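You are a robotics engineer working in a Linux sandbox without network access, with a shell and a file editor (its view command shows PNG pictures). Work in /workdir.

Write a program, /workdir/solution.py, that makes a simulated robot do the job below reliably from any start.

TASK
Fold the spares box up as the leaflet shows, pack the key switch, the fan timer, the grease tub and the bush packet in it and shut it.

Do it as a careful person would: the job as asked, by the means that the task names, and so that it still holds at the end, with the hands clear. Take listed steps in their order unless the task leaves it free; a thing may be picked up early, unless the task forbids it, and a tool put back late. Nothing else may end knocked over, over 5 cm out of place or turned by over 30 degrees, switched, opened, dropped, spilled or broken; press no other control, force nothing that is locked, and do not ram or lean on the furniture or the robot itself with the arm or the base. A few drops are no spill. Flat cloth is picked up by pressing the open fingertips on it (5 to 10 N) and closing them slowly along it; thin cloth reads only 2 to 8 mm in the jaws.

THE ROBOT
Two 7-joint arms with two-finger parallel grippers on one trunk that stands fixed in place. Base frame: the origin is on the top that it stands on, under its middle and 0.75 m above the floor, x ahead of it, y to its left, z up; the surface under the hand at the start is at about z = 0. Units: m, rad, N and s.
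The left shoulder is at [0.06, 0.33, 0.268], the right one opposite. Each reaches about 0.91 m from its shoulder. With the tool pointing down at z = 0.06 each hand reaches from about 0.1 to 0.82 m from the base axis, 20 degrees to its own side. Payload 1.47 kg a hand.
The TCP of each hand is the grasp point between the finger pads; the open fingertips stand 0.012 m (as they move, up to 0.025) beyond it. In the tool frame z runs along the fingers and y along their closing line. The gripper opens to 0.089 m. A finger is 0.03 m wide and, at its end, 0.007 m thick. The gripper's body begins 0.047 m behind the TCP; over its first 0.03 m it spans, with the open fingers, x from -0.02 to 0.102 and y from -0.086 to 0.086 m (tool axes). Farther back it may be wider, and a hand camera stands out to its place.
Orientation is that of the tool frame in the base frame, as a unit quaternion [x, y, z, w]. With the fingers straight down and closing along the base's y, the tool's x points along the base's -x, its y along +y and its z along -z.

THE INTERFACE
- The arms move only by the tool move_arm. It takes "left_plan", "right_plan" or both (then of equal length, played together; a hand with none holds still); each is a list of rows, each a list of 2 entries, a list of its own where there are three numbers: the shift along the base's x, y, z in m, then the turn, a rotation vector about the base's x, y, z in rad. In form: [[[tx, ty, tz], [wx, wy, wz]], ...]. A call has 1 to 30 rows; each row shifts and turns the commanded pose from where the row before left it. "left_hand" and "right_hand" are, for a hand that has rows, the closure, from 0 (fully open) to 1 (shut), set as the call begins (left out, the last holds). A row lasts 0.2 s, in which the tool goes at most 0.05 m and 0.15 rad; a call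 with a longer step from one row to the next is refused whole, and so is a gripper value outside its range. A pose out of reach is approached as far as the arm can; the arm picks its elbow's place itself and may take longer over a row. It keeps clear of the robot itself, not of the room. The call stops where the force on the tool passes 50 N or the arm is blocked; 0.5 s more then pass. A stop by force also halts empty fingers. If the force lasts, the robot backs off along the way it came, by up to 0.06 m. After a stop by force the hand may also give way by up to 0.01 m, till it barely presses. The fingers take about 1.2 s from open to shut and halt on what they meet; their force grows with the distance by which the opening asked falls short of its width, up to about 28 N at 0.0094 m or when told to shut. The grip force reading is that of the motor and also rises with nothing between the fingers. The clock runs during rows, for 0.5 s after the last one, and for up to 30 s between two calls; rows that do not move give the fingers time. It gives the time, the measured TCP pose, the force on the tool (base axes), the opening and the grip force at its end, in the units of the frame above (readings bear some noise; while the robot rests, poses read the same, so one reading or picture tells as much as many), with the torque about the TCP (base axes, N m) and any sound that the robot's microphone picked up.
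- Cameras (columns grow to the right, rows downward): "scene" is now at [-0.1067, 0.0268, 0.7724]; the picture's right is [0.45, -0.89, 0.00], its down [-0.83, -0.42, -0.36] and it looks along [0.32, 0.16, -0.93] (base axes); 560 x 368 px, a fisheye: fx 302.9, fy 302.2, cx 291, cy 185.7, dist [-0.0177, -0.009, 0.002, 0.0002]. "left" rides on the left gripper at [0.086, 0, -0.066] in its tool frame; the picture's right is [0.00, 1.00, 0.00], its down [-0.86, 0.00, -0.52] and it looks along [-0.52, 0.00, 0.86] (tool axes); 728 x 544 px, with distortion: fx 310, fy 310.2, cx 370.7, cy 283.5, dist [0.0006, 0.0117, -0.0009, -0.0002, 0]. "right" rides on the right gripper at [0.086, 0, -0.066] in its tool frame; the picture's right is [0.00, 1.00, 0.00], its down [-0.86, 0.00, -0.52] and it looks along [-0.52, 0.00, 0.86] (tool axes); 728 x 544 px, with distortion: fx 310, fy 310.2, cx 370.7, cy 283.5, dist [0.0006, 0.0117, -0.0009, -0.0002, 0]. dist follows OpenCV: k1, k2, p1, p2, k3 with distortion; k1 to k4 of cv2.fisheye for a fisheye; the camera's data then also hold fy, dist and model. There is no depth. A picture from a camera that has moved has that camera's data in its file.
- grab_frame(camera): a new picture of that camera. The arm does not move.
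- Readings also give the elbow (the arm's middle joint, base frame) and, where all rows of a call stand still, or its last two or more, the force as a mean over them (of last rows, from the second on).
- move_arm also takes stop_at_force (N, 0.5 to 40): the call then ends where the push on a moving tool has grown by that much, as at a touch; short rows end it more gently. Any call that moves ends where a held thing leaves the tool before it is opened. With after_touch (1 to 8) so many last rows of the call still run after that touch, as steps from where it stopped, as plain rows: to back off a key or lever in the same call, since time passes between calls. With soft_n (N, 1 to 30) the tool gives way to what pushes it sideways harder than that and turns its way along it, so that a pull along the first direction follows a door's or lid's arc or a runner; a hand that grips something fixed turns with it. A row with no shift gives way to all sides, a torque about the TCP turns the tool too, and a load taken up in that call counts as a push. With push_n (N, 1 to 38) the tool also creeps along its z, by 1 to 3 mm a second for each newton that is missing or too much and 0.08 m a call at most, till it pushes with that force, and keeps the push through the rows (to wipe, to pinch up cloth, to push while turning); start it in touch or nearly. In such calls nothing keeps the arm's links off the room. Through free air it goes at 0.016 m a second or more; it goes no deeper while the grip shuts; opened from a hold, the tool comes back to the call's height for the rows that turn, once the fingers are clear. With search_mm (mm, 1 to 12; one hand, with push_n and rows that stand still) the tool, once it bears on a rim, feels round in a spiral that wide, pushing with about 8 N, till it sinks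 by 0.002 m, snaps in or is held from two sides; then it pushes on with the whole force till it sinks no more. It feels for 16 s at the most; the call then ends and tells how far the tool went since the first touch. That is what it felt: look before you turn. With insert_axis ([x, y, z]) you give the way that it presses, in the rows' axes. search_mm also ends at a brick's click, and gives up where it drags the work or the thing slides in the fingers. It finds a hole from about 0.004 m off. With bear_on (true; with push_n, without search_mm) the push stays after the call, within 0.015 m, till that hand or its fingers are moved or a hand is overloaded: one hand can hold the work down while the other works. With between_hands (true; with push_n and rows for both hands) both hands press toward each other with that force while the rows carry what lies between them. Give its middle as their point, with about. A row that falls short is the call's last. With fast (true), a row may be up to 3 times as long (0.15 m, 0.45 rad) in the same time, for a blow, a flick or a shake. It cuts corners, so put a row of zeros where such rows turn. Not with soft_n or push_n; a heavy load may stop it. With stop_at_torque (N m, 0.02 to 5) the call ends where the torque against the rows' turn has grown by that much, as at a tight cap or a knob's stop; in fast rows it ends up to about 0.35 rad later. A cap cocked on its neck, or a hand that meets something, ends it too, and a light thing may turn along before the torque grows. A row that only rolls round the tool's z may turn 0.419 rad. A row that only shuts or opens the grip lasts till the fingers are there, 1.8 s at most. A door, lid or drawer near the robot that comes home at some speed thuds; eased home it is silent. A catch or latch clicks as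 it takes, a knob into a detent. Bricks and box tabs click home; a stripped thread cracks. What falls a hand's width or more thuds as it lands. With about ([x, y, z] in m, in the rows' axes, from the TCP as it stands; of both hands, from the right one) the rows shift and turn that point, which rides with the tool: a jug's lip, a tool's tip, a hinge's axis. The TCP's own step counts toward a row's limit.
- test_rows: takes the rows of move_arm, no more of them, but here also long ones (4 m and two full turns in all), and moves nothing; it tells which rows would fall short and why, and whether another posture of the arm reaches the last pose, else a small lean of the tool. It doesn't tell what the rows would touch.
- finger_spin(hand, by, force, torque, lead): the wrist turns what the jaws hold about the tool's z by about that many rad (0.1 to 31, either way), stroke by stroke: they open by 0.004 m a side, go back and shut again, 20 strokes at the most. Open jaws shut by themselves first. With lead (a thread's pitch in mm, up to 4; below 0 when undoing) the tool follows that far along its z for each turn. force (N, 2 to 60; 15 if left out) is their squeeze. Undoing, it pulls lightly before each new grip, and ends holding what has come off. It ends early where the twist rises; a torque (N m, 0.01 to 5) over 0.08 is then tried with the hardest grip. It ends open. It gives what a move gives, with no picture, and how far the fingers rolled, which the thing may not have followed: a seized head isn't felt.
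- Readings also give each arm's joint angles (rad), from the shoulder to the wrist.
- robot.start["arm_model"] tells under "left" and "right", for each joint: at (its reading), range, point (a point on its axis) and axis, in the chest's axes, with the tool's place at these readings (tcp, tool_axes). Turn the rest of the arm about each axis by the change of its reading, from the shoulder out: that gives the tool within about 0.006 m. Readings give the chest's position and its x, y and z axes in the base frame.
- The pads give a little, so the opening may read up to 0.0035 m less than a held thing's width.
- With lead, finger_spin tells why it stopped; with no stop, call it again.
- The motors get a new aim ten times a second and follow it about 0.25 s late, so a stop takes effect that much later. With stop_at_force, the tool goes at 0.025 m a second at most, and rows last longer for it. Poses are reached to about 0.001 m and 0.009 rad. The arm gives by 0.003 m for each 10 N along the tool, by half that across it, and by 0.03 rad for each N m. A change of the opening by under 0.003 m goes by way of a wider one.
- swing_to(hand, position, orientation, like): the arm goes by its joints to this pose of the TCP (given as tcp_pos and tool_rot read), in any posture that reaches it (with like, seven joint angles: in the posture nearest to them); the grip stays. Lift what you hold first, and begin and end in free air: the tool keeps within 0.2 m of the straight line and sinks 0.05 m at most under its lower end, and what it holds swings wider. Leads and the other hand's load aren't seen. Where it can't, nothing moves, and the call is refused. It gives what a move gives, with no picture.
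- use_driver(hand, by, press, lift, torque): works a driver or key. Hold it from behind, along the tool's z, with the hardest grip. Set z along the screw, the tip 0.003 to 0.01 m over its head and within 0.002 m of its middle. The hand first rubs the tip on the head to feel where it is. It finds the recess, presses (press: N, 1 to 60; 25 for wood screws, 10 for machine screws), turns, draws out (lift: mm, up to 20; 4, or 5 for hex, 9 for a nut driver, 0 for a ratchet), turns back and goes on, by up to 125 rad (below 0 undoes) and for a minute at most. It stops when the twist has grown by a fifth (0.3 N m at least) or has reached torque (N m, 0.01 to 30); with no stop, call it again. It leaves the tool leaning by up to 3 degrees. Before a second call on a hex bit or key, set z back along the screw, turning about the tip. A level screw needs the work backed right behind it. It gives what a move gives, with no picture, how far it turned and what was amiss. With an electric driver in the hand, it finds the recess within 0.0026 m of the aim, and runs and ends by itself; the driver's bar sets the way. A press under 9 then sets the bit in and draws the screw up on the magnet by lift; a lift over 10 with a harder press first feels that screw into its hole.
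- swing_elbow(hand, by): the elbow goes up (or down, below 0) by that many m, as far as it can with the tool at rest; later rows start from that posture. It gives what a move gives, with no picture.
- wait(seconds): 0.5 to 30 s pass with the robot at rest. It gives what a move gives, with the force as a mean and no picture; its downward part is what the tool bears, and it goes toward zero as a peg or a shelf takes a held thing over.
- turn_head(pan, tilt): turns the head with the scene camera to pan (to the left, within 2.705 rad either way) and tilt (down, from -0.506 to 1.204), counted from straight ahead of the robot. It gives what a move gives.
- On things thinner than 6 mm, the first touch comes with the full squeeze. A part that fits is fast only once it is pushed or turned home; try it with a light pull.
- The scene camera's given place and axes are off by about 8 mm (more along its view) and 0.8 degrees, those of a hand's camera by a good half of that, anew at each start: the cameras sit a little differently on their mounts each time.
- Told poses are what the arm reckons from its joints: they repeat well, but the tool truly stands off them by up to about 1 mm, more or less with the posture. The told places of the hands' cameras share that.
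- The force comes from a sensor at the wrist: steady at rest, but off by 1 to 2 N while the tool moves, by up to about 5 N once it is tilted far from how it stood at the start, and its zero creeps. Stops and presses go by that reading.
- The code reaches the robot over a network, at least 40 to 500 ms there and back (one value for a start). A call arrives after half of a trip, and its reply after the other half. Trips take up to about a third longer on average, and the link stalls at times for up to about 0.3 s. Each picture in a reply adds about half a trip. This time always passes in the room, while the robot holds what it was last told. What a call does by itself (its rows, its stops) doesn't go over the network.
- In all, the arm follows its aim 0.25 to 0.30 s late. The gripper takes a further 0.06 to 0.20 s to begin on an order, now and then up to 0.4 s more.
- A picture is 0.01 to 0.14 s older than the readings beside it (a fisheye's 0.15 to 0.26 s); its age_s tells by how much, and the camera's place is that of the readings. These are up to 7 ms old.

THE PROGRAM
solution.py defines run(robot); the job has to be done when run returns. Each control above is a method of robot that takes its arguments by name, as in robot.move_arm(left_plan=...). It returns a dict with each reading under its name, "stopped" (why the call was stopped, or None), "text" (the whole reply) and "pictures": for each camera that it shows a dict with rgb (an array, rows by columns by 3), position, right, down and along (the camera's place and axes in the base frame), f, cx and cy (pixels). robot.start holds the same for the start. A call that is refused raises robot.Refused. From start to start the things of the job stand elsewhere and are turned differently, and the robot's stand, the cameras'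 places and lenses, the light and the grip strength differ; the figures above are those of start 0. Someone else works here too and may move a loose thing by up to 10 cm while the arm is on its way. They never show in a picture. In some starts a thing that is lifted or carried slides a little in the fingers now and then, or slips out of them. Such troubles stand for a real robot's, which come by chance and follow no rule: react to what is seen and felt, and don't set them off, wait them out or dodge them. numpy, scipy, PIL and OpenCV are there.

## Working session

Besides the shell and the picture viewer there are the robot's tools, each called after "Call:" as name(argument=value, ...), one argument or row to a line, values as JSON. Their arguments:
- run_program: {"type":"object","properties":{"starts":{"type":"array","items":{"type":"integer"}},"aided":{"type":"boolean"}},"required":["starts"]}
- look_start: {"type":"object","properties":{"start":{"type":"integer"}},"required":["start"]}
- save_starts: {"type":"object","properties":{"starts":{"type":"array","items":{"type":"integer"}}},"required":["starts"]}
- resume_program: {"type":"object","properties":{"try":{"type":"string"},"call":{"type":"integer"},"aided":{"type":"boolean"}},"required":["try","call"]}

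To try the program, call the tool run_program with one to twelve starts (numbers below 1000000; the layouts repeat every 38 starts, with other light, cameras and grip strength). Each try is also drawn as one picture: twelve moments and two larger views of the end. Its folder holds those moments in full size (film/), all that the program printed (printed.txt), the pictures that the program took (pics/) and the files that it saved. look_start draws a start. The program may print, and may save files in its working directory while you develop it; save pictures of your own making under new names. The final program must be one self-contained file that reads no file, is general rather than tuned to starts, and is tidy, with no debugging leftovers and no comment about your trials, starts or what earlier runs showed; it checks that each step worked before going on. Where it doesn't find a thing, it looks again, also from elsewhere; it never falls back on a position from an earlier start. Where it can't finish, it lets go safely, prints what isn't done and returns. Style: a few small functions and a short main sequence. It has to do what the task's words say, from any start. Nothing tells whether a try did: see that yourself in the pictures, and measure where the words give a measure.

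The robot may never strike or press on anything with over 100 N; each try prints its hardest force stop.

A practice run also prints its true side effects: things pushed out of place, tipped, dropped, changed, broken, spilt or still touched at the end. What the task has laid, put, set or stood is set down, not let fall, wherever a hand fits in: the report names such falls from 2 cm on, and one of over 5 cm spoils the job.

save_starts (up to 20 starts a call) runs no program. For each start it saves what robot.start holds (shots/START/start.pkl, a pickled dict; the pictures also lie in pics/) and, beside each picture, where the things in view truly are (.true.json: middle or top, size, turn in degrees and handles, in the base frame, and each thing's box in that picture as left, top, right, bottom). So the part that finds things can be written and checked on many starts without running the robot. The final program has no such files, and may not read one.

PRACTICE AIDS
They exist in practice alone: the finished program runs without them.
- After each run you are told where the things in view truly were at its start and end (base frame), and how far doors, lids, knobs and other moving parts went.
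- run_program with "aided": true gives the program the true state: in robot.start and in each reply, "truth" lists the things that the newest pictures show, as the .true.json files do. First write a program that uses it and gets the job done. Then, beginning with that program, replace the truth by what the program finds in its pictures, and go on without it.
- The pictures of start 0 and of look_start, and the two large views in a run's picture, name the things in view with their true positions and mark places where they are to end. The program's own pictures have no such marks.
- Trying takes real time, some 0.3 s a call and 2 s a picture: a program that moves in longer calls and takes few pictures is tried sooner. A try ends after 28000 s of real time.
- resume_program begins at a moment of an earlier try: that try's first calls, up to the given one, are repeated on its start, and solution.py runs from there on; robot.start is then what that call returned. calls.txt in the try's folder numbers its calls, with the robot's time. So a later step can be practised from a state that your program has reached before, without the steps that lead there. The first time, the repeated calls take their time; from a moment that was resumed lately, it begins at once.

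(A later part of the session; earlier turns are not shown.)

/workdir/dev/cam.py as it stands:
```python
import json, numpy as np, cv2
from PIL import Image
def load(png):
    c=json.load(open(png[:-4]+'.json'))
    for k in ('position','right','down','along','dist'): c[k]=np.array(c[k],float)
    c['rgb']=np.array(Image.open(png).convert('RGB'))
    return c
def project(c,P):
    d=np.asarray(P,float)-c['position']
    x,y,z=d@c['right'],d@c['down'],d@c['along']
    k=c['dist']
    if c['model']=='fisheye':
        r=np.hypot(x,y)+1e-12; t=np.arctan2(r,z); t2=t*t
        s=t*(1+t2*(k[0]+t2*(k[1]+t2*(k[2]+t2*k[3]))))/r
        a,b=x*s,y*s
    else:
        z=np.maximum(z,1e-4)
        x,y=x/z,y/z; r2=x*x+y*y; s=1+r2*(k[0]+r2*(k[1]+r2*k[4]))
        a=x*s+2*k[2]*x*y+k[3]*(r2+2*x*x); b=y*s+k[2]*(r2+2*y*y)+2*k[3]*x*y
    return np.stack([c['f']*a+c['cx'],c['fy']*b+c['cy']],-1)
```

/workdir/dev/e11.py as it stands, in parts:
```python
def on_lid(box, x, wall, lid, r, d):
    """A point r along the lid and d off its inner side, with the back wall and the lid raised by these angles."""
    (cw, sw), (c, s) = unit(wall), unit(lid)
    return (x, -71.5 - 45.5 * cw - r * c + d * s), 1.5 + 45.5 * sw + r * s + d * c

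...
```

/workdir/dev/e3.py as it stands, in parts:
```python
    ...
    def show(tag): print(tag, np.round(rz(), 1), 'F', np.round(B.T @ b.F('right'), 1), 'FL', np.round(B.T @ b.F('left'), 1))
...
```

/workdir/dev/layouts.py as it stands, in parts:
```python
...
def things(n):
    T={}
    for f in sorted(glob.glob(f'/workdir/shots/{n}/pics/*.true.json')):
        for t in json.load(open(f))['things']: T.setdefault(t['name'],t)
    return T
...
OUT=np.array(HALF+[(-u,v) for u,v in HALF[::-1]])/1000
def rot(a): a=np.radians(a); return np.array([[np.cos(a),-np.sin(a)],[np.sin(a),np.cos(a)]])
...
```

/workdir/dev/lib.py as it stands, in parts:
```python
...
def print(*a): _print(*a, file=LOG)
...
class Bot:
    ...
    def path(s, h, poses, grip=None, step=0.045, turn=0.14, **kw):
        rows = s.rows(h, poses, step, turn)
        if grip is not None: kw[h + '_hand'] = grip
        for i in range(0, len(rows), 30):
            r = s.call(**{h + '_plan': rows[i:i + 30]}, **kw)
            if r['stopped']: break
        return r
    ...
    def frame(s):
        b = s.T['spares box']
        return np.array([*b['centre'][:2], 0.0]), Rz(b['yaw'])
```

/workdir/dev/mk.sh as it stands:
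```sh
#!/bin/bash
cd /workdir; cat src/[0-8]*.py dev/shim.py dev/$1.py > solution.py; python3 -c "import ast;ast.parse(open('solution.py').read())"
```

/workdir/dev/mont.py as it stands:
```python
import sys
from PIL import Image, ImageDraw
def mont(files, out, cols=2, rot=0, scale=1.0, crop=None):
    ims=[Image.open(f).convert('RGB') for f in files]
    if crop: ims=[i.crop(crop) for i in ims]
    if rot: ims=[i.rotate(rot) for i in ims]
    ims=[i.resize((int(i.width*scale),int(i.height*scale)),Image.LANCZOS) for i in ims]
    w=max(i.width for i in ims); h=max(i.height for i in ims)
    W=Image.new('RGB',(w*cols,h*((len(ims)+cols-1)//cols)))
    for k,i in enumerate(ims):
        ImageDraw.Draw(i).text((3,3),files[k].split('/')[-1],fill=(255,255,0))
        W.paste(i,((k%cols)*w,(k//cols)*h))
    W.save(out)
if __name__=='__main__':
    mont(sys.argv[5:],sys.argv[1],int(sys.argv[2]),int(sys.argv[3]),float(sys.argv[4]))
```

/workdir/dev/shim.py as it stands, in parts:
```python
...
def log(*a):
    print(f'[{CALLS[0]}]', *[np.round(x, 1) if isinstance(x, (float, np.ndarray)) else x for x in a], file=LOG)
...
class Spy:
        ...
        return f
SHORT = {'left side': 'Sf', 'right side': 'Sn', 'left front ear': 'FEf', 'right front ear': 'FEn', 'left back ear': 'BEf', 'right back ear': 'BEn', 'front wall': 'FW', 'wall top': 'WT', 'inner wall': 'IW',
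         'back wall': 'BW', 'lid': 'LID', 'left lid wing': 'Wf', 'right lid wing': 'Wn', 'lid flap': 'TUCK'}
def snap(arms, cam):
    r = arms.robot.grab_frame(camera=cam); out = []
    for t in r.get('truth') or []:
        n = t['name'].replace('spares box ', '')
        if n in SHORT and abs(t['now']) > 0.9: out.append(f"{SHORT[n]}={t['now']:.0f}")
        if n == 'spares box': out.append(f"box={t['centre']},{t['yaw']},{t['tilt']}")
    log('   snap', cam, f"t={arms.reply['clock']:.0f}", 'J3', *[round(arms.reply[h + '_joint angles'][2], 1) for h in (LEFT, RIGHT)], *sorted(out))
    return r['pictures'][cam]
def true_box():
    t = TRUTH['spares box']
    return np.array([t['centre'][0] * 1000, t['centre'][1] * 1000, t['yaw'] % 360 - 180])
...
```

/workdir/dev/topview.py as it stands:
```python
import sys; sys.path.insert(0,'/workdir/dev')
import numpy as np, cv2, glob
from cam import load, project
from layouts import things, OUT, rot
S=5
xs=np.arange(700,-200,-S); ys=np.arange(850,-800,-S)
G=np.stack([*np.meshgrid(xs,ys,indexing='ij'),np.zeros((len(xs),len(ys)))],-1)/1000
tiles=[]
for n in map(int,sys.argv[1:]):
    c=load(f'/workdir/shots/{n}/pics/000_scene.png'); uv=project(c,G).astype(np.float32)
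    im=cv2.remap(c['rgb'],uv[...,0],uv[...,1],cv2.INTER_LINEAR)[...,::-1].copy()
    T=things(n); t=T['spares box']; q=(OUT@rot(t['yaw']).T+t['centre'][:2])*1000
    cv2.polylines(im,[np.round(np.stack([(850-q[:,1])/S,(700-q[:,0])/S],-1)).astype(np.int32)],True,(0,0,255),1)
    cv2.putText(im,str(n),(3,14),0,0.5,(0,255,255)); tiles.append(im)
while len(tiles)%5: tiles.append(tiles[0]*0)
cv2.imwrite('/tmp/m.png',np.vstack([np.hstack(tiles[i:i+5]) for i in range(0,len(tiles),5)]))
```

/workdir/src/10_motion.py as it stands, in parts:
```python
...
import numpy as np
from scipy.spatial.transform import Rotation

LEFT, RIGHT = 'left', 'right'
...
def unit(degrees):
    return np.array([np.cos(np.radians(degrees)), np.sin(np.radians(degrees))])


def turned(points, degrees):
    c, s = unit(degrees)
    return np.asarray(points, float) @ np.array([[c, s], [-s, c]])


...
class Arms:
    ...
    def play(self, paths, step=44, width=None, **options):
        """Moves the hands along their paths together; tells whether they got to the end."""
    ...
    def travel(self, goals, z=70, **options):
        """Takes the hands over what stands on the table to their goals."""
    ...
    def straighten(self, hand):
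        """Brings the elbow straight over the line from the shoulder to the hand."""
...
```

View /tmp/m.png

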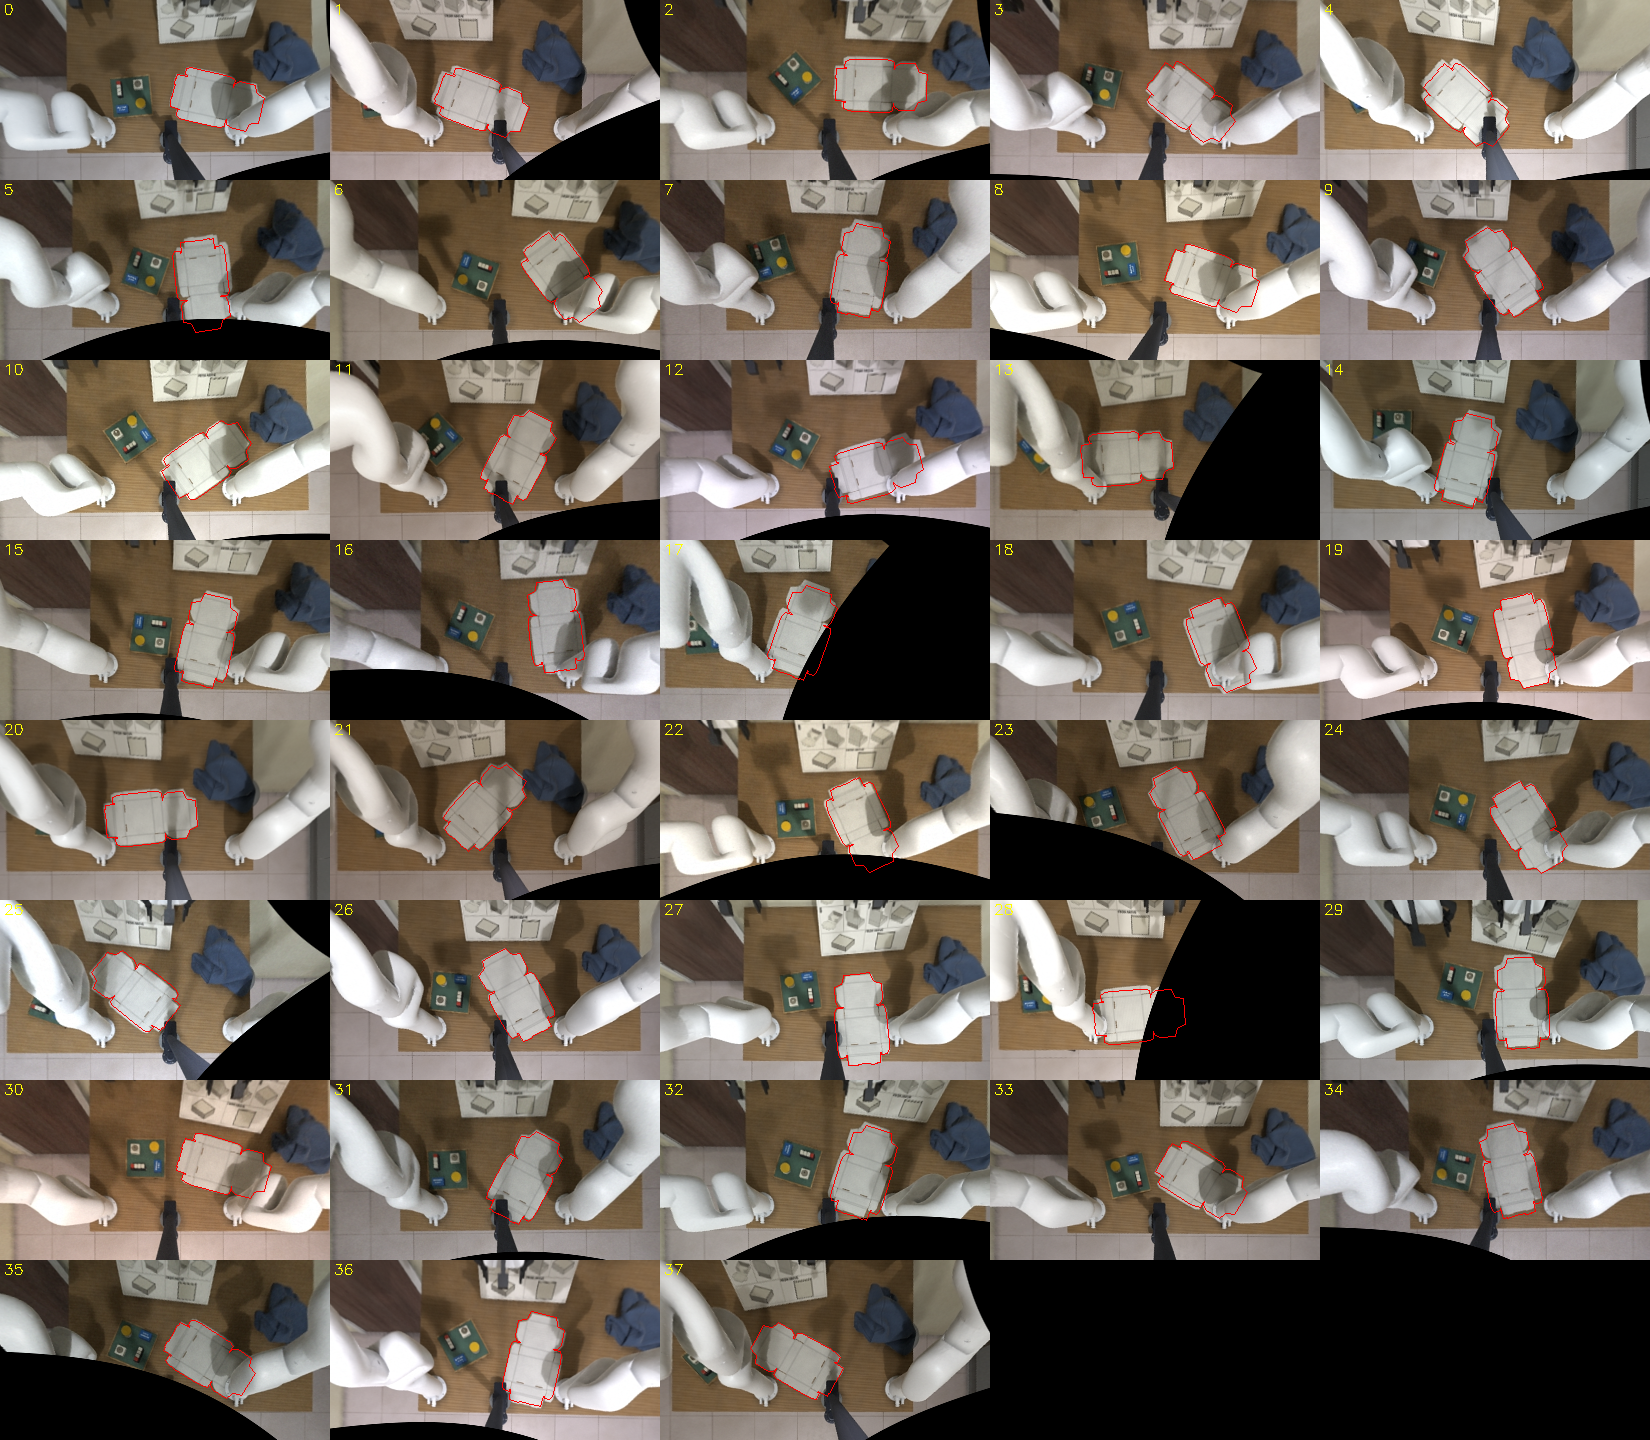

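```bash
cd /workdir; python3 - <<'E'
import sys; sys.path.insert(0,'dev')
import json,glob,pickle,numpy as np
for n in range(38):
    P=[]
    for f in glob.glob(f'shots/{n}/pics/*.true.json'):
        for t in json.load(open(f))['things']:
            c=t.get('centre') or t.get('top')
            if c and c[2]>0.2: P.append((t['name'],c,t.get('size')))
    s=pickle.load(open(f'shots/{n}/start.pkl','rb'))
    if n%3==0: print(n,np.round(s['left_tcp_pos'],2),np.round(s['right_tcp_pos'],2),sorted(set(p[0] for p in P)),np.min([p[1] for p in P],0) if P else '',np.max([p[1] for p in P],0) if P else '')
E
python3 dev/mont.py /tmp/m.png 3 0 1 shots/{5,22,29}/pics/000_scene.png
```

```text
0 [0.39 0.25 0.3 ] [ 0.45 -0.09  0.24] ['rim cap'] [0.442 0.235 0.645] [0.442 0.28  0.645]
3 [0.43 0.42 0.26] [ 0.39 -0.01  0.31] ['fan vane'] [ 0.442 -0.09   0.655] [0.442 0.05  0.655]
6 [0.46 0.05 0.21] [ 0.45 -0.34  0.29] ['rim cap'] [ 0.442 -0.375  0.645] [ 0.442 -0.33   0.645]
9 [0.39 0.52 0.3 ] [0.39 0.04 0.29] ['fan vane'] [0.442 0.01  0.655] [0.442 0.01  0.655]
12 [0.41 0.22 0.28] [ 0.45 -0.11  0.28] ['fan vane', 'rim cap'] [ 0.442 -0.16   0.645] [0.442 0.28  0.655]
15 [0.45 0.11 0.24] [ 0.4  -0.23  0.32] ['fan vane', 'rim cap', 'spinner nut'] [ 0.442 -0.33   0.645] [ 0.522 -0.19   0.655]
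18 [0.42 0.18 0.26] [ 0.45 -0.2   0.26] ['rim cap'] [0.442 0.18  0.645] [0.442 0.18  0.645]
21 [0.07 0.73 0.33] [0.51 0.03 0.29] ['rim cap', 'spinner nut'] [ 0.442 -0.02   0.645] [0.522 0.125 0.649]
24 [0.5  0.34 0.28] [ 0.37 -0.12  0.31] ['fan vane'] [ 0.442 -0.19   0.655] [ 0.442 -0.05   0.655]
27 [0.4  0.29 0.29] [ 0.44 -0.13  0.26] ['fan head tray', 'rim cap'] [ 0.392 -0.07   0.645] [0.51  0.23  0.645]
30 [0.43 0.16 0.29] [ 0.35 -0.17  0.33] ['fan vane'] [ 0.442 -0.26   0.655] [ 0.442 -0.12   0.655]
33 [0.43 0.18 0.25] [ 0.45 -0.11  0.28] ['fan head tray', 'fan vane'] [ 0.442 -0.14   0.645] [ 0.56  -0.07   0.655]
36 [0.45 0.4  0.3 ] [ 0.32 -0.01  0.34] ['drive collar', 'fan vane', 'rim cap'] [ 0.442 -0.12   0.645] [0.52  0.18  0.655]
```

View /tmp/m.png

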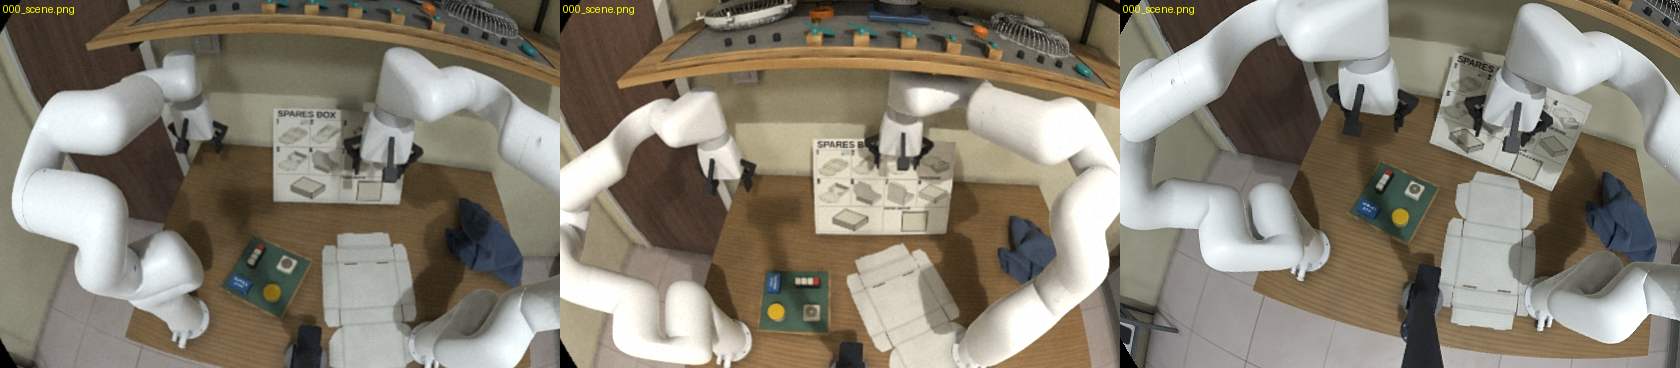

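```bash
cd /workdir
python3 - <<'E'
import sys; sys.path.insert(0,'dev')
import numpy as np, cv2
from cam import load, project
from layouts import things, OUT, rot
np.set_printoptions(precision=2,suppress=True,linewidth=200)
for n in range(38):
    T=things(n); out=[]
    for k in ('key switch','fan timer','grease tub','bush packet'):
        if k in T:
            c=np.array(T[k]['centre'][:2])*1000; out.append(f"{k[:3]}({c[0]:.0f},{c[1]:.0f}) L{np.hypot(*(c-[60,330])):.0f}")
    c=load(f'shots/{n}/pics/000_scene.png'); t=T['spares box']
    g=np.stack(np.meshgrid(np.arange(-60,60,6),np.arange(-100,100,6)),-1).reshape(-1,2)/1000@rot(t['yaw']).T+t['centre'][:2]
    uv=np.round(project(c,np.c_[g,np.zeros(len(g))])).astype(int); ok=(uv[:,0]<560)&(uv[:,1]<368)&(uv.min(1)>0); p=c['rgb'][uv[ok,1],uv[ok,0]].astype(float)
    L=np.log(p+8); 
    print(n,*out,'| card',np.median(p,0).astype(int),np.percentile(L[:,0]-L[:,2],[10,90]),np.median(L[:,1]-(L[:,0]+L[:,2])/2).round(2))
E
```

```text
0 key(248,241) L208 fan(271,153) L275 gre(176,139) L223 bus(152,228) L137 | card [174 179 177] [-0.02  0.03] 0.02
1 key(154,594) L280 fan(241,622) L344 gre(260,529) L282 bus(173,499) L203 | card [195 188 184] [0.05 0.06] -0.01
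2 key(286,229) L248 fan(358,173) L337 gre(291,105) L322 bus(218,159) L233 | card [181 178 170] [0.05 0.16] 0.02
3 key(323,340) L263 fan(319,249) L271 gre(225,264) L178 bus(228,356) L170 | card [189 185 182] [0.03 0.06] -0.0
4 key(248,660) L380 fan(303,587) L354 gre(220,539) L263 bus(164,611) L300 | card [230 231 224] [0.02 0.03] 0.01
5 key(275,174) L266 fan(260,84) L317 gre(168,110) L245 bus(181,201) L177 | card [175 178 173] [0.   0.02] 0.02
6 key(248,70) L321 fan(158,86) L263 gre(186,178) L197 bus(276,163) L273 | card [130 126 112] [0.1  0.24] 0.04
7 key(311,335) L251 fan(351,253) L301 gre(262,221) L230 bus(219,302) L161 | card [177 174 168] [0.04 0.07] 0.01
8 key(228,234) L193 fan(315,261) L264 gre(334,168) L318 bus(247,138) L268 | card [166 161 145] [0.09 0.2 ] 0.03
9 key(314,282) L258 fan(224,299) L167 gre(252,390) L201 bus(343,375) L287 | card [185 183 183] [0.01 0.02] -0.01
10 key(261,188) L246 fan(327,251) L278 gre(385,175) L360 bus(320,110) L341 | card [234 237 224] [0.03 0.07] 0.04
11 key(247,303) L189 fan(303,376) L247 gre(371,310) L312 bus(318,236) L275 | card [165 158 147] [0.11 0.14] 0.02
12 key(320,216) L284 fan(289,130) L304 gre(204,172) L214 bus(233,259) L187 | card [204 198 205] [-0.01  0.03] -0.03
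13 key(314,584) L359 fan(253,516) L268 gre(190,587) L288 bus(249,657) L378 | card [167 163 148] [0.11 0.17] 0.04
14 key(372,550) L382 fan(384,460) L349 gre(289,458) L262 bus(275,548) L306 | card [169 177 173] [-0.02 -0.02] 0.03
15 key(258,62) L333 fan(167,58) L292 gre(173,153) L210 bus(264,159) L266 | card [184 184 173] [0.05 0.07] 0.02
16 key(322,198) L293 fan(301,109) L327 gre(211,141) L242 bus(230,231) L197 | card [167 166 165] [0.   0.08] 0.0
17 key(152,638) L321 fan(241,660) L376 gre(253,565) L304 bus(164,542) L236 | card [191 193 187] [0.01 0.03] 0.02
18 key(255,93) L307 fan(213,174) L219 gre(302,208) L271 bus(346,128) L350 | card [141 138 129] [0.05 0.18] 0.02
19 key(203,142) L236 fan(219,232) L187 gre(311,205) L280 bus(297,114) L321 | card [215 205 197] [0.08 0.1 ] -0.01
20 key(173,508) L211 fan(163,599) L288 gre(258,599) L334 bus(270,508) L275 | card [177 175 167] [0.05 0.06] 0.02
21 key(238,579) L306 fan(264,492) L260 gre(170,476) L183 bus(142,563) L247 | card [162 154 143] [0.11 0.13] 0.01
22 key(256,132) L279 fan(168,111) L244 gre(156,206) L157 bus(245,229) L211 | card [209 202 186] [0.1  0.16] 0.03
23 key(230,217) L204 fan(189,299) L133 gre(278,332) L218 bus(321,251) L273 | card [157 153 143] [0.08 0.12] 0.02
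24 key(215,234) L182 fan(306,223) L268 gre(284,130) L300 bus(193,139) L233 | card [171 172 166] [0.02 0.06] 0.02
25 key(156,625) L310 fan(246,610) L336 gre(220,518) L247 bus(129,532) L213 | card [213 219 220] [-0.04 -0.02] 0.01
26 key(197,196) L192 fan(191,287) L138 gre(286,283) L231 bus(294,192) L272 | card [193 191 188] [0.02 0.03] 0.01
27 key(220,107) L274 fan(193,194) L190 gre(287,212) L256 bus(315,125) L327 | card [207 209 204] [0.   0.02] 0.02
28 key(253,646) L370 fan(276,557) L313 gre(181,544) L246 bus(156,632) L317 | card [217 213 203] [0.06 0.07] 0.02
29 key(305,176) L289 fan(297,85) L341 gre(204,104) L268 bus(210,195) L202 | card [189 194 190] [-0.01  0.01] 0.03
30 key(261,158) L265 fan(351,172) L331 gre(355,77) L389 bus(264,61) L338 | card [205 190 175] [0.14 0.2 ] 0.0
31 key(279,314) L220 fan(297,225) L259 gre(203,217) L182 bus(182,306) L124 | card [168 169 165] [0.01 0.03] 0.02
32 key(301,102) L332 fan(211,114) L264 gre(234,206) L214 bus(325,196) L297 | card [176 179 172] [0.01 0.03] 0.02
33 key(211,100) L275 fan(175,184) L186 gre(266,211) L238 bus(304,128) L317 | card [170 168 161] [0.05 0.11] 0.02
34 key(283,133) L298 fan(192,140) L231 gre(209,233) L178 bus(301,229) L261 | card [168 169 168] [-0.01  0.02] 0.0
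35 key(216,155) L234 fan(237,244) L197 gre(327,212) L292 bus(308,123) L323 | card [147 149 143] [0.02 0.06] 0.03
36 key(280,251) L234 fan(337,180) L315 gre(257,129) L281 bus(198,199) L190 | card [218 214 214] [0.01 0.02] -0.01
37 key(153,602) L287 fan(208,674) L374 gre(277,608) L353 bus(222,534) L260 | card [166 164 156] [0.06 0.07] 0.02
```

```bash
cd /workdir; cat > src/20_vision.py <<'E'


def mirrored(points):
    return [(-x, y) for x, y in points][::-1]


def across(points):
    return points + mirrored(points)


def paired(name, parent, outward, hinge, outline):
    return {'far ' + name: (parent.replace('side', 'far side'), outward, hinge, outline),
            'near ' + name: (parent.replace('side', 'near side'), 180 - outward, hinge, mirrored(outline))}


# The blank in the box frame (x away from the robot, y toward the front wall).
# Each panel: what it hangs on, the direction it points in, its hinge's distance and its outline.
PANELS = {
    'base': (None, 0, 0, across([(86.5, -71.5), (86.5, 71.5)])),
    **paired('side', 'base', 0, 86.5, [(86.5, -69), (131, -69), (131, 69), (86.5, 69)]),
    **paired('front ear', 'side', 90, 68, [(89, 68), (129, 68), (129, 107), (119, 127), (89, 127)]),
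    **paired('back ear', 'side', -90, 68, [(89, -120.5), (119, -120.5), (129, -100), (129, -68), (89, -68)]),
    'front wall': ('base', 90, 71.5, across([(88, 71.5), (88, 117)])),
    'wall top': ('front wall', 90, 117, across([(88, 117), (84, 124)])),
    'inner wall': ('wall top', 90, 124, across([(84, 124), (81, 167), (63, 167), (61, 170), (32, 170), (30, 167)])),
    'back wall': ('base', -90, 71.5, across([(88, -117), (88, -71.5)])),
    'lid': ('back wall', -90, 117, across([(82, -248), (82, -117)])),
    **paired('wing', 'lid', 0, 82, [(82, -241), (118, -227), (118, -150), (105, -128), (82, -122)]),
    'tuck': ('lid', -90, 248, across([(65, -284.5), (76, -248)])),
}
CARD = 3.0


def ramp(values, low, high):
    return np.clip((values - low) / (high - low), 0, 1)


def rim(outline, spacing):
    """Points along an anticlockwise outline, with their outward normals."""
    points, normals = [], []
    for a, b in zip(np.array(outline), np.roll(outline, -1, 0)):
        length = np.linalg.norm(b - a)
        count = int(length / spacing) + 1
        points += [a + (b - a) * (i + 0.5) / count for i in range(count)]
        normals += [turned((b - a) / length, -90)] * count
    return np.array(points), np.array(normals)


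RIMS = {name: rim(panel[3], 4) for name, panel in PANELS.items()}


def panel_frames(box, folds):
    """For each panel the matrix that takes (x, y, off its middle plane, 1) to the base frame."""
    frames = {None: np.eye(4)}
    frames[None][:2, :2], frames[None][:3, 3] = turned(np.eye(2), -box[2]), [*box[:2], CARD / 2]
    for name, (parent, outward, hinge, _) in PANELS.items():
        out, bend = np.append(unit(outward), 0), np.eye(4)
        bend[:3, :3] = cv2.Rodrigues(np.array([out[1], -out[0], 0]) * np.radians(folds.get(name, 0.0)))[0]
        bend[:3, 3] = hinge * (out - bend[:3, :3] @ out)
        frames[name] = frames[parent] @ bend
    return frames


def on_panel(frame, xy, off=0.0):
    return np.asarray(xy, float) @ frame[:3, :2].T + off * frame[:3, 2] + frame[:3, 3]


class View:
    """A picture with its camera; mount corrects the camera's told place (mm) and axes (degrees)."""

    def __init__(self, picture, mount):
        self.camera, self.mount = picture, mount
        self.eye = 1000 * np.array(picture['position'])
        self.rgb = cv2.GaussianBlur(picture['rgb'].astype(np.float32), (0, 0), 0.7)
        red, green, blue = np.log(self.rgb + 8).transpose(2, 0, 1)
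        tint = np.dstack([red - blue, 2 * green - red - blue])
        self.light = self.rgb.max(2)
        greys = tint[(np.abs(tint).max(2) < 0.25) & (self.light > 90)]
        self.tint = tint - np.median(np.vstack([greys, np.zeros((500, 2), np.float32)]), 0)
        self.coloured = ramp(np.linalg.norm(self.tint, axis=2), 0.15, 0.3)
        self.white = (1 - self.coloured) * ramp(self.light, 40, 60)
        self.wood = ramp(self.tint[..., 0], 0.15, 0.3) * (np.abs(self.tint[..., 1]) < 0.4)

    def project(self, points):
        camera, k = self.camera, self.camera['dist']
        axes = cv2.Rodrigues(np.radians(self.mount[3:]))[0] @ [camera['right'], camera['down'], camera['along']]
        x, y, z = np.moveaxis((points - self.eye) @ axes.T + self.mount[:3], -1, 0)
        if camera['model'] == 'fisheye':
            angle = np.arctan2(np.hypot(x, y), z)
            scale = angle * np.polyval([*k[::-1], 1], angle ** 2) / (np.hypot(x, y) + 1e-9)
            x, y = x * scale, y * scale
        else:
            x, y = np.clip([x, y] / np.maximum(z, 1), -2, 2)
            r2 = x * x + y * y
            scale = np.polyval([k[4], k[1], k[0], 1], r2) + 2 * (k[2] * y + k[3] * x)
            x, y = x * scale + k[3] * r2, y * scale + k[2] * r2
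        return np.stack([camera['f'] * x + camera['cx'], camera['fy'] * y + camera['cy']], -1)

    def cover(self, polygons):
        mask = np.zeros(self.light.shape, np.float32)
        for polygon in polygons:
            cv2.fillPoly(mask, [np.round(16 * self.project(polygon)).astype(np.int32)], 1, shift=4)
        return mask


def sample(image, pixels):
    return cv2.remap(image, np.float32(pixels).reshape(len(pixels), -1, 2), None, cv2.INTER_LINEAR)


def find_edges(view, pixels, normals, reach):
    """Along each normal, the place where white card gives way to a colour, and whether there is one."""
    lines = pixels[:, None] + np.arange(-reach - 3, reach + 4)[:, None] * normals[:, None]
    white, coloured, rgb = (sample(image, lines) for image in (view.white, view.coloured, view.rgb))
    score = white[:, :-6] * white[:, 1:-5] * coloured[:, 5:-1] * coloured[:, 6:]
    step = ramp(white[:, 2:-4] - white[:, 4:-2], -1, 1)
    best = np.argmax(score * step * (1 - 0.4 * np.abs(np.linspace(-1, 1, 2 * reach + 1))), 1)
    index = np.arange(len(pixels))
    window = rgb[index[:, None], best[:, None] + np.arange(7)]
    window -= window[:, -1:].copy()
    share = np.einsum('ijk,ik->ij', window, window[:, 0]) / (np.sum(window[:, 0] ** 2, 1)[:, None] + 1)
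    offset = best - reach - 3.5 + np.clip(share, 0, 1).sum(1)
    return pixels + offset[:, None] * normals, score[index, best] > 0.3


def match_outline(view, box, folds, reach):
    """Pairs points of the box's expected silhouette with the edges that the picture shows."""
    frames = panel_frames(box, folds)
    faces = {name: CARD / 2 * np.sign((view.eye - frames[name][:3, 3]) @ frames[name][:3, 2]) for name in PANELS}
    cover = view.cover([on_panel(frames[name], PANELS[name][3], faces[name]) for name in PANELS])
    matches = {}
    for name, (points, outward) in RIMS.items():
        pixels, along, beyond = (view.project(on_panel(frames[name], p, faces[name]))
                                 for p in (points, points + turned(outward, 90), points + outward))
        normals = turned(along - pixels, 90) / (np.linalg.norm(along - pixels, axis=1)[:, None] + 1e-9)
        normals *= np.sign(np.sum(normals * (beyond - pixels), 1))[:, None]
        inside, *outside = sample(cover, pixels[:, None] + np.array([[-3], [3], [6]]) * normals[:, None]).T
        shown = (inside > 0.9) & (sum(outside) < 0.1) & (sample(view.light, pixels)[:, 0] > 35)
        edges, found = find_edges(view, pixels, normals, reach)
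        matches[name] = (faces[name], shown, found, edges, normals)
    return matches


def fit_box(views, box, folds, calibrate=False):
    """Fits the box's place and folds, or the camera's mount too; also gives the share of the outline that fits."""
    names = [name for name in folds if folds[name]]
    start = np.array([*box, *[folds[name] for name in names], *(views[0].mount if calibrate else [])], float)
    spread = np.array([100, 100, 30] + [6] * len(names) + [2, 2, 2, 0.2, 0.2, 0.2] * calibrate)

    def unpack(values):
        for view in views if calibrate else []:
            view.mount = values[-6:]
        return values[:3], {**folds, **dict(zip(names, values[3:]))}

    def misses(values):
        frames, gaps = panel_frames(*unpack(values)), []
        for view, matches in zip(views, pairings):
            points = np.vstack([on_panel(frames[name], RIMS[name][0], matches[name][0]) for name in PANELS])
            shown, found, edges, normals = (np.concatenate([m[i] for m in matches.values()]) for i in (1, 2, 3, 4))
            gaps.append(np.where(found, np.sum((edges - view.project(points)) * normals, 1), 99)[shown])
        return np.concatenate(gaps)

    values = start
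    for reach in (22, 14, 8, 4, 4):
        pairings = [match_outline(view, *unpack(values), reach) for view in views]
        values = least_squares(lambda v: np.append(misses(v), (v - start) / spread), values, x_scale=spread,
                               loss='cauchy', f_scale=reach / 5, max_nfev=12).x
    gaps = misses(values)
    return *unpack(values), np.sum(np.abs(gaps) < 2) / max(len(gaps), 80)
E
sed -i 's/^from scipy.spatial.transform import Rotation/from scipy.optimize import least_squares\nfrom scipy.spatial.transform import Rotation/' src/10_motion.py
cat > dev/vt.py <<'E'
"""offline helpers for the vision code"""
import sys, json, glob, time, numpy as np, cv2
sys.path.insert(0,'/workdir/dev')
from cam import load
NS={'log':lambda *a:None}
exec(''.join(open(f).read() for f in sorted(glob.glob('/workdir/src/[0-8]*.py'))),NS); globals().update(NS)
np.set_printoptions(precision=1,suppress=True,linewidth=200)
def overlay(view,box,folds,scale=1.0):
    im=np.ascontiguousarray(view.camera['rgb'][...,::-1]); im=cv2.resize(im,None,fx=scale,fy=scale,interpolation=cv2.INTER_CUBIC)
    fr=panel_frames(box,folds)
    for name,(face,shown,found,edges,normals) in match_outline(view,box,folds,4).items():
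        px=view.project(on_panel(fr[name],RIMS[name][0],face)); gap=np.sum((edges-px)*normals,1)
        for p,s,f,g in zip(px,shown,found,gap):
            if s: cv2.circle(im,tuple(np.round(((p+.5)*scale-.5)*16).astype(int).tolist()),20,(0,255,0) if f and abs(g)<1 else (0,255,255) if f and abs(g)<2 else (0,0,255),-1,cv2.LINE_AA,4)
    return im
def tiles(ims,cols,out='/tmp/m.png'):
    h=max(i.shape[0] for i in ims); w=max(i.shape[1] for i in ims)
    ims=[cv2.copyMakeBorder(i,0,h-i.shape[0],0,w-i.shape[1],cv2.BORDER_CONSTANT) for i in ims]
    while len(ims)%cols: ims.append(ims[0]*0)
    cv2.imwrite(out,np.vstack([np.hstack(ims[i:i+cols]) for i in range(0,len(ims),cols)]))
E
ls runs/0{05,06,07,10,23}_start*/pics | grep png | tr '\n' ' '
python3 - <<'E'
import sys; sys.path.insert(0,'dev')
from vt import *
ims=[]
up={'far side':89,'near side':89,'far front ear':90,'near front ear':90,'far back ear':83,'near back ear':83,'front wall':90,'wall top':88,'inner wall':91,'far wing':88,'near wing':88,'tuck':82}
for f,box,folds in (('runs/036_start2/pics/421_right.png',(360,-60,0),{**up,'back wall':90,'lid':90}),('runs/036_start2/pics/370_right.png',(360,-60,0),{**up,'back wall':35,'lid':3}),('runs/036_start2/pics/336_left.png',(360,-60,0),up)):
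    v=View(load(f),np.zeros(6)); t=time.time(); b,fo,q=fit_box([v],np.array(box,float),folds); print(b,{k:round(x) for k,x in fo.items()},q,time.time()-t)
    ims.append(overlay(v,b,fo,0.8))
tiles(ims,3)
E
```

```text
000_left.png 000_right.png 000_scene.png 047_right.png 050_right.png 052_right.png 053_scene.png 000_left.png 000_right.png 000_scene.png 015_right.png 019_right.png 023_right.png 026_right.png 030_right.png 034_right.png 037_right.png 041_right.png 044_right.png 048_right.png 052_right.png 055_right.png 059_right.png 063_right.png 066_right.png 000_left.png 000_right.png 000_scene.png 018_right.png 000_left.png 000_right.png 000_scene.png 018_right.png 021_right.png 023_right.png 015_right.png 036_left.png 040_left.png 068_right.png 072_right.png 088_right.png 091_right.png 102_right.png 105_right.png 118_left.png 122_left.png 132_left.png 136_left.png 141_left.png 155_right.png 157_right.png 162_left.png 164_left.png 166_left.png 168_left.png 170_left.png 173_left.png 175_left.png 177_left.png 179_left.png 181_left.png 183_left.png 185_left.png 187_left.png 189_left.png 192_left.png 195_right.png 196_left.png [366.1 -52.5  -3.6] {'far side': 87, 'near side': 90, 'far front ear': 90, 'near front ear': 90, 'far back ear': 83, 'near back ear': 82, 'front wall': 84, 'wall top': 210, 'inner wall': 23, 'far wing': 88, 'near wing': 88, 'tuck': 82, 'back wall': 85, 'lid': 91} 0.8579545454545454 0.9736008644104004
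[363.7 -63.4  -2.3] {'far side': 81, 'near side': 92, 'far front ear': 90, 'near front ear': 90, 'far back ear': 84, 'near back ear': 84, 'front wall': 73, 'wall top': 88, 'inner wall': 91, 'far wing': 87, 'near wing': 94, 'tuck': 82, 'back wall': 35, 'lid': -4} 0.6089108910891089 0.7775967121124268
[354.9 -83.1   0. ] {'far side': 87, 'near side': 89, 'far front ear': 90, 'near front ear': 90, 'far back ear': 84, 'near back ear': 83, 'front wall': 90, 'wall top': 88, 'inner wall': 91, 'far wing': 88, 'near wing': 55, 'tuck': 67} 0.291044776119403 0.7174084186553955
```

View /tmp/m.png

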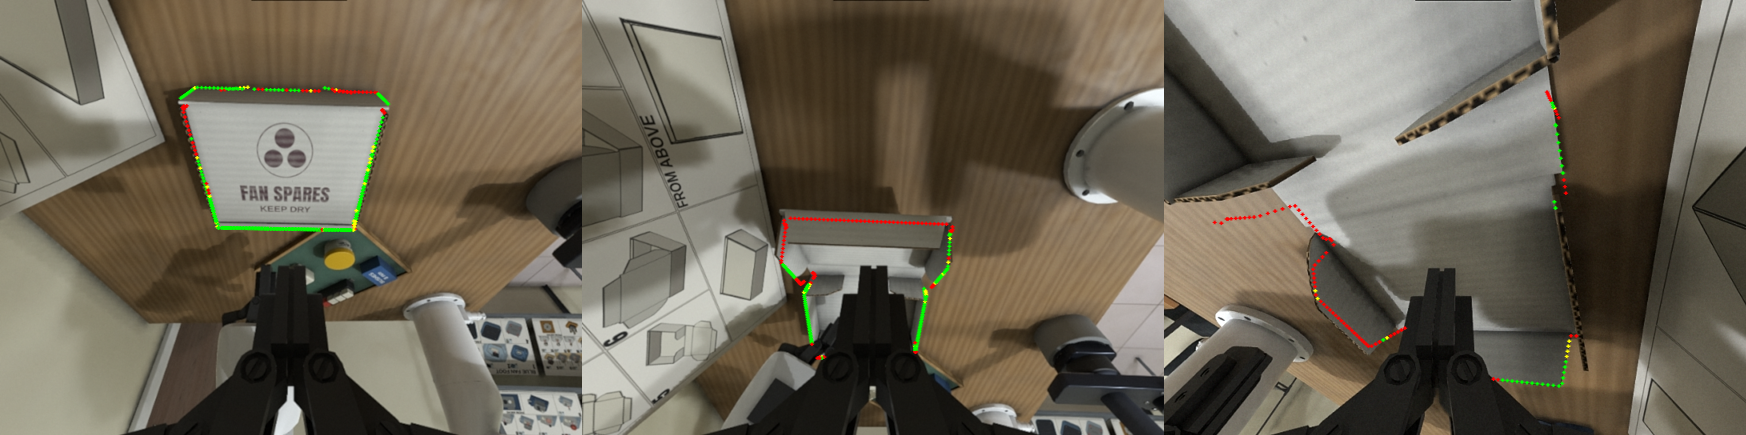

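```bash
cd /workdir; python3 - <<'E'
import re
s=open('src/20_vision.py').read()
s=s.replace("""        self.coloured = ramp(np.linalg.norm(self.tint, axis=2), 0.15, 0.3)
        self.white = (1 - self.coloured) * ramp(self.light, 40, 60)
        self.wood = ramp(self.tint[..., 0], 0.15, 0.3) * (np.abs(self.tint[..., 1]) < 0.4)
""","""        self.colour = np.linalg.norm(self.tint, axis=2)
        self.white = ramp(self.colour, 0.42, 0.22) * ramp(self.light, 40, 60)
        self.wood = ramp(self.tint[..., 0], 0.22, 0.42) * (np.abs(self.tint[..., 1]) < 0.4)
""")
a=s.index("    white, coloured, rgb ="); b=s.index("    index = np.arange(len(pixels))")
s=s[:a]+"""    white, colour, rgb = (sample(image, lines) for image in (view.white, view.colour, view.rgb))
    rise = colour[:, 5:-1] + colour[:, 6:] - colour[:, :-6] - colour[:, 1:-5]
    score = white[:, :-6] * white[:, 1:-5] * ramp(rise, 0.15, 0.6)
    step = ramp(colour[:, 4:-2] - colour[:, 2:-4], -0.5, 0.5)
    best = np.argmax(score * step * (1 - 0.4 * np.abs(np.linspace(-1, 1, 2 * reach + 1))), 1)
"""+s[b:]
a=s.index("    values = start\n")
s=s[:a]+"""    values = start
    for reach in (22, 14, 8, 4, 4):
        pairings = [match_outline(view, *unpack(values), reach) for view in views]
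        slopes = np.transpose([misses(values + 0.01 * step) - misses(values) for step in np.diag(spread)]) / 0.01
        for scale in (reach / 2, reach / 4, reach / 5):
            gaps = misses(values)
            weighted = slopes.T / (1 + (gaps / scale) ** 2) ** 2 / 4
            values = values - spread * np.linalg.solve(weighted @ slopes + np.eye(len(spread)),
                                                       weighted @ gaps + (values - start) / spread)
    gaps = misses(values)
    return *unpack(values), np.sum(np.abs(gaps) < 2) / max(len(gaps), 80)
"""
s=s.replace("[100, 100, 30] + [6] * len(names) + [2, 2, 2, 0.2, 0.2, 0.2] * calibrate","[50, 50, 15] + [4] * len(names) + [3, 3, 3, 0.3, 0.3, 0.3] * calibrate")
open('src/20_vision.py','w').write(s)
E
sed -i '/^from scipy.optimize import least_squares/d; s/^from scipy.spatial.transform import Rotation/from scipy import ndimage\nfrom scipy.spatial.transform import Rotation/' src/10_motion.py
cat > src/24_table.py <<'E'


CELL = 4.0
GROUND = np.dstack(np.meshgrid(np.arange(-200, 700, CELL), np.arange(-800, 900, CELL), 0.0, indexing='ij'))
BLANK = np.vstack([rim(panel[3], 40)[0] for panel in PANELS.values()])


def from_above(views, pick):
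    """The most that any view shows of something at each cell of the table."""
    return np.max([sample(np.float32(pick(view)), view.project(GROUND)) for view in views], 0)


def footprint(box, folds, corner, shape):
    mask, frames = np.zeros(shape, np.float32), panel_frames(box, folds)
    for name, panel in PANELS.items():
        cells = (on_panel(frames[name], panel[3])[:, :2] - corner) / CELL
        cv2.fillPoly(mask, [np.round(cells[:, ::-1]).astype(np.int32)], 1)
    return mask


def search_box(views, folds):
    """The place on the table where the box's shape best matches the white that the views show."""
    evidence = np.where(from_above(views, lambda v: v.wood) > 0.5, -1, from_above(views, lambda v: v.white))
    found = []
    for yaw in range(-180, 180, 3):
        shape = footprint([0, 0, yaw], folds, -82 * CELL, (165, 165))
        border = cv2.dilate(shape, np.ones((11, 11))) - shape
        score = cv2.filter2D(evidence, -1, shape - 2 * border, borderType=cv2.BORDER_CONSTANT)
        score[np.abs(GROUND[..., 0] - 220) > 240] = -np.inf
        found.append((score.max(), *GROUND.reshape(-1, 3)[score.argmax(), :2], yaw))
    return np.array(max(found)[1:])


def free_room(views, box, folds):
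    """For each cell, how far the nearest of the other things on the table is (below 0 within one)."""
    own = cv2.dilate(footprint(box, folds, GROUND[0, 0, :2], GROUND.shape[:2]), np.ones((7, 7))) > 0
    coloured = from_above(views, lambda v: (v.colour > 0.3) & (v.tint[..., 0] < 0.1)) > 0.5
    upright = (from_above(views, lambda v: v.white) > 0.5) & (GROUND[..., 0] > 390) & ~own
    taken = (coloured | upright) & (from_above(views, lambda v: v.wood) < 0.5)
    taken = ndimage.binary_closing(ndimage.binary_opening(taken, iterations=2), iterations=6)
    return CELL * (ndimage.distance_transform_edt(~taken) - ndimage.distance_transform_edt(taken)) - 12


def spread_out(points, places):
    """Points of the box frame in the base frame, for each of many places of the box."""
    flat = np.asarray(points, float) @ [1, 1j]
    moved = flat * np.exp(1j * np.radians(places[..., 2:])) + places[..., :1] + 1j * places[..., 1:2]
    return np.stack([moved.real, moved.imag], -1)


def clearance(room, points, places):
    cells = np.clip((spread_out(points, places) - GROUND[0, 0, :2]) / CELL + 0.5, 0, np.array(room.shape) - 1)
    return room[cells[..., 0].astype(int), cells[..., 1].astype(int)].min(-1)


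def best_place(room, points, x):
    """A place with room for these points of the box frame: near to x, square to the robot and between its arms."""
    places = np.stack(np.meshgrid(np.arange(240, 380, 5), np.arange(-260, 261, 5), np.arange(-15, 16, 5)), -1)
    places = places.reshape(-1, 3).astype(float)
    cost = 8 * np.maximum(6 - clearance(room, points, places), 0) + np.abs(places - [x, 0, 0]) @ [1, 0.5, 3]
    return places[cost.argmin()]


def slide_path(room, start, goal):
    """A short way for the flat blank that keeps it off the other things, as many places."""
    def lay(stops):
        ends = np.concatenate([np.broadcast_to(start, (len(stops), 1, 3)), stops,
                               np.broadcast_to(goal, (len(stops), 1, 3))], 1)
        return np.concatenate([np.linspace(ends[:, i], ends[:, i + 1], 17, axis=1)[:, 1:] for i in range(3)], 1)

    random, best = np.random.default_rng(0), np.linspace(start, goal, 4)[1:3]
    for scatter in (90, 90, 60, 40, 25, 15):
        stops = best + random.normal(size=(400, 2, 3)) * [scatter, scatter, scatter / 3]
        stops[0] = best
        paths = lay(stops)
        steps = np.linalg.norm(np.diff(paths, axis=1, prepend=np.broadcast_to(start, (400, 1, 3))) * [1, 1, 2], axis=2)
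        trouble = np.maximum(20 - clearance(room, BLANK, paths), 0) + np.maximum(120 - paths[..., 0], 0) / 4
        best = stops[np.argmin(np.sum(steps * (1 + (trouble / 8) ** 2), 1))]
    return np.vstack([start, lay(best[None])[0]])
E
cat > dev/e12.py <<'E'

def run(robot):
    arms = Arms(Spy(robot)); A = np.array
    log('truth', true_box())
    z = 235
    def grab(*cams):
        for c in cams: snap(arms, c)
    arms.play({h: [A([min(arms.aim[h][0], 300), arms.aim[h][1], max(arms.aim[h][2], 200), *arms.aim[h][3:]])] for h in (LEFT, RIGHT)})
    arms.travel({LEFT: A([300, 260, z, -135, 0, 0.]), RIGHT: A([300, -260, z, 135, 0, 0.])}, width=0)
    for h in (LEFT, RIGHT): arms.straighten(h)
    grab(LEFT, RIGHT)
    arms.travel({LEFT: A([340, 330, z, 0, 0, 0.]), RIGHT: A([340, -330, z, 0, 0, 0.])})
    arms.reply.update(arms.robot.turn_head(pan=0.0, tilt=1.2))
    grab(LEFT, RIGHT, 'scene')
    arms.travel({LEFT: A([340, 110, z, 0, 0, 0.]), RIGHT: A([340, -110, z, 0, 0, 0.])})
    grab(LEFT, RIGHT)
E
bash dev/mk.sh e12; python3 -c "
import pickle,numpy as np
for n in range(38):
    s=pickle.load(open(f'shots/{n}/start.pkl','rb')); print(n,(1000*np.array(s['left_tcp_pos'])).round(),np.round(s['left_tool_rot'],1),(1000*np.array(s['right_tcp_pos'])).round(),np.round(s['right_tool_rot'],1)) if n in (1,4,13,14,17,20,21,25,28,37,23,35,16) else 0"
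```

```text
1 [ 68. 731. 251.] [0. 1. 0. 0.] [387.  62. 316.] [0. 1. 0. 0.]
4 [ 68. 730. 272.] [0. 1. 0. 0.] [388.  55. 305.] [0. 1. 0. 0.]
13 [ 68. 730. 344.] [-0.  1.  0.  0.] [462.  27. 274.] [0. 1. 0. 0.]
14 [437. 484. 289.] [ 0.  1.  0. -0.] [457.  77. 242.] [0. 1. 0. 0.]
16 [452. 101. 278.] [0. 1. 0. 0.] [ 425. -184.  276.] [-0.  1.  0.  0.]
17 [ 68. 730. 288.] [0. 1. 0. 0.] [455.  84. 244.] [0. 1. 0. 0.]
20 [ 68. 731. 259.] [0. 1. 0. 0.] [462.  33. 259.] [0. 1. 0. 0.]
21 [ 68. 730. 328.] [ 0.  1. -0.  0.] [507.  31. 293.] [0. 1. 0. 0.]
23 [456. 482. 274.] [0. 1. 0. 0.] [462.  24. 287.] [0. 1. 0. 0.]
25 [ 68. 731. 291.] [-0.  1.  0.  0.] [320.  22. 330.] [ 0.  1.  0. -0.]
28 [ 68. 730. 241.] [0. 1. 0. 0.] [320.  26. 326.] [0. 1. 0. 0.]
35 [477. 348. 285.] [0. 1. 0. 0.] [484. -89. 254.] [ 0.  1.  0. -0.]
37 [ 68. 730. 323.] [0. 1. 0. 0.] [457.  72. 248.] [-0.  1. -0.  0.]
```

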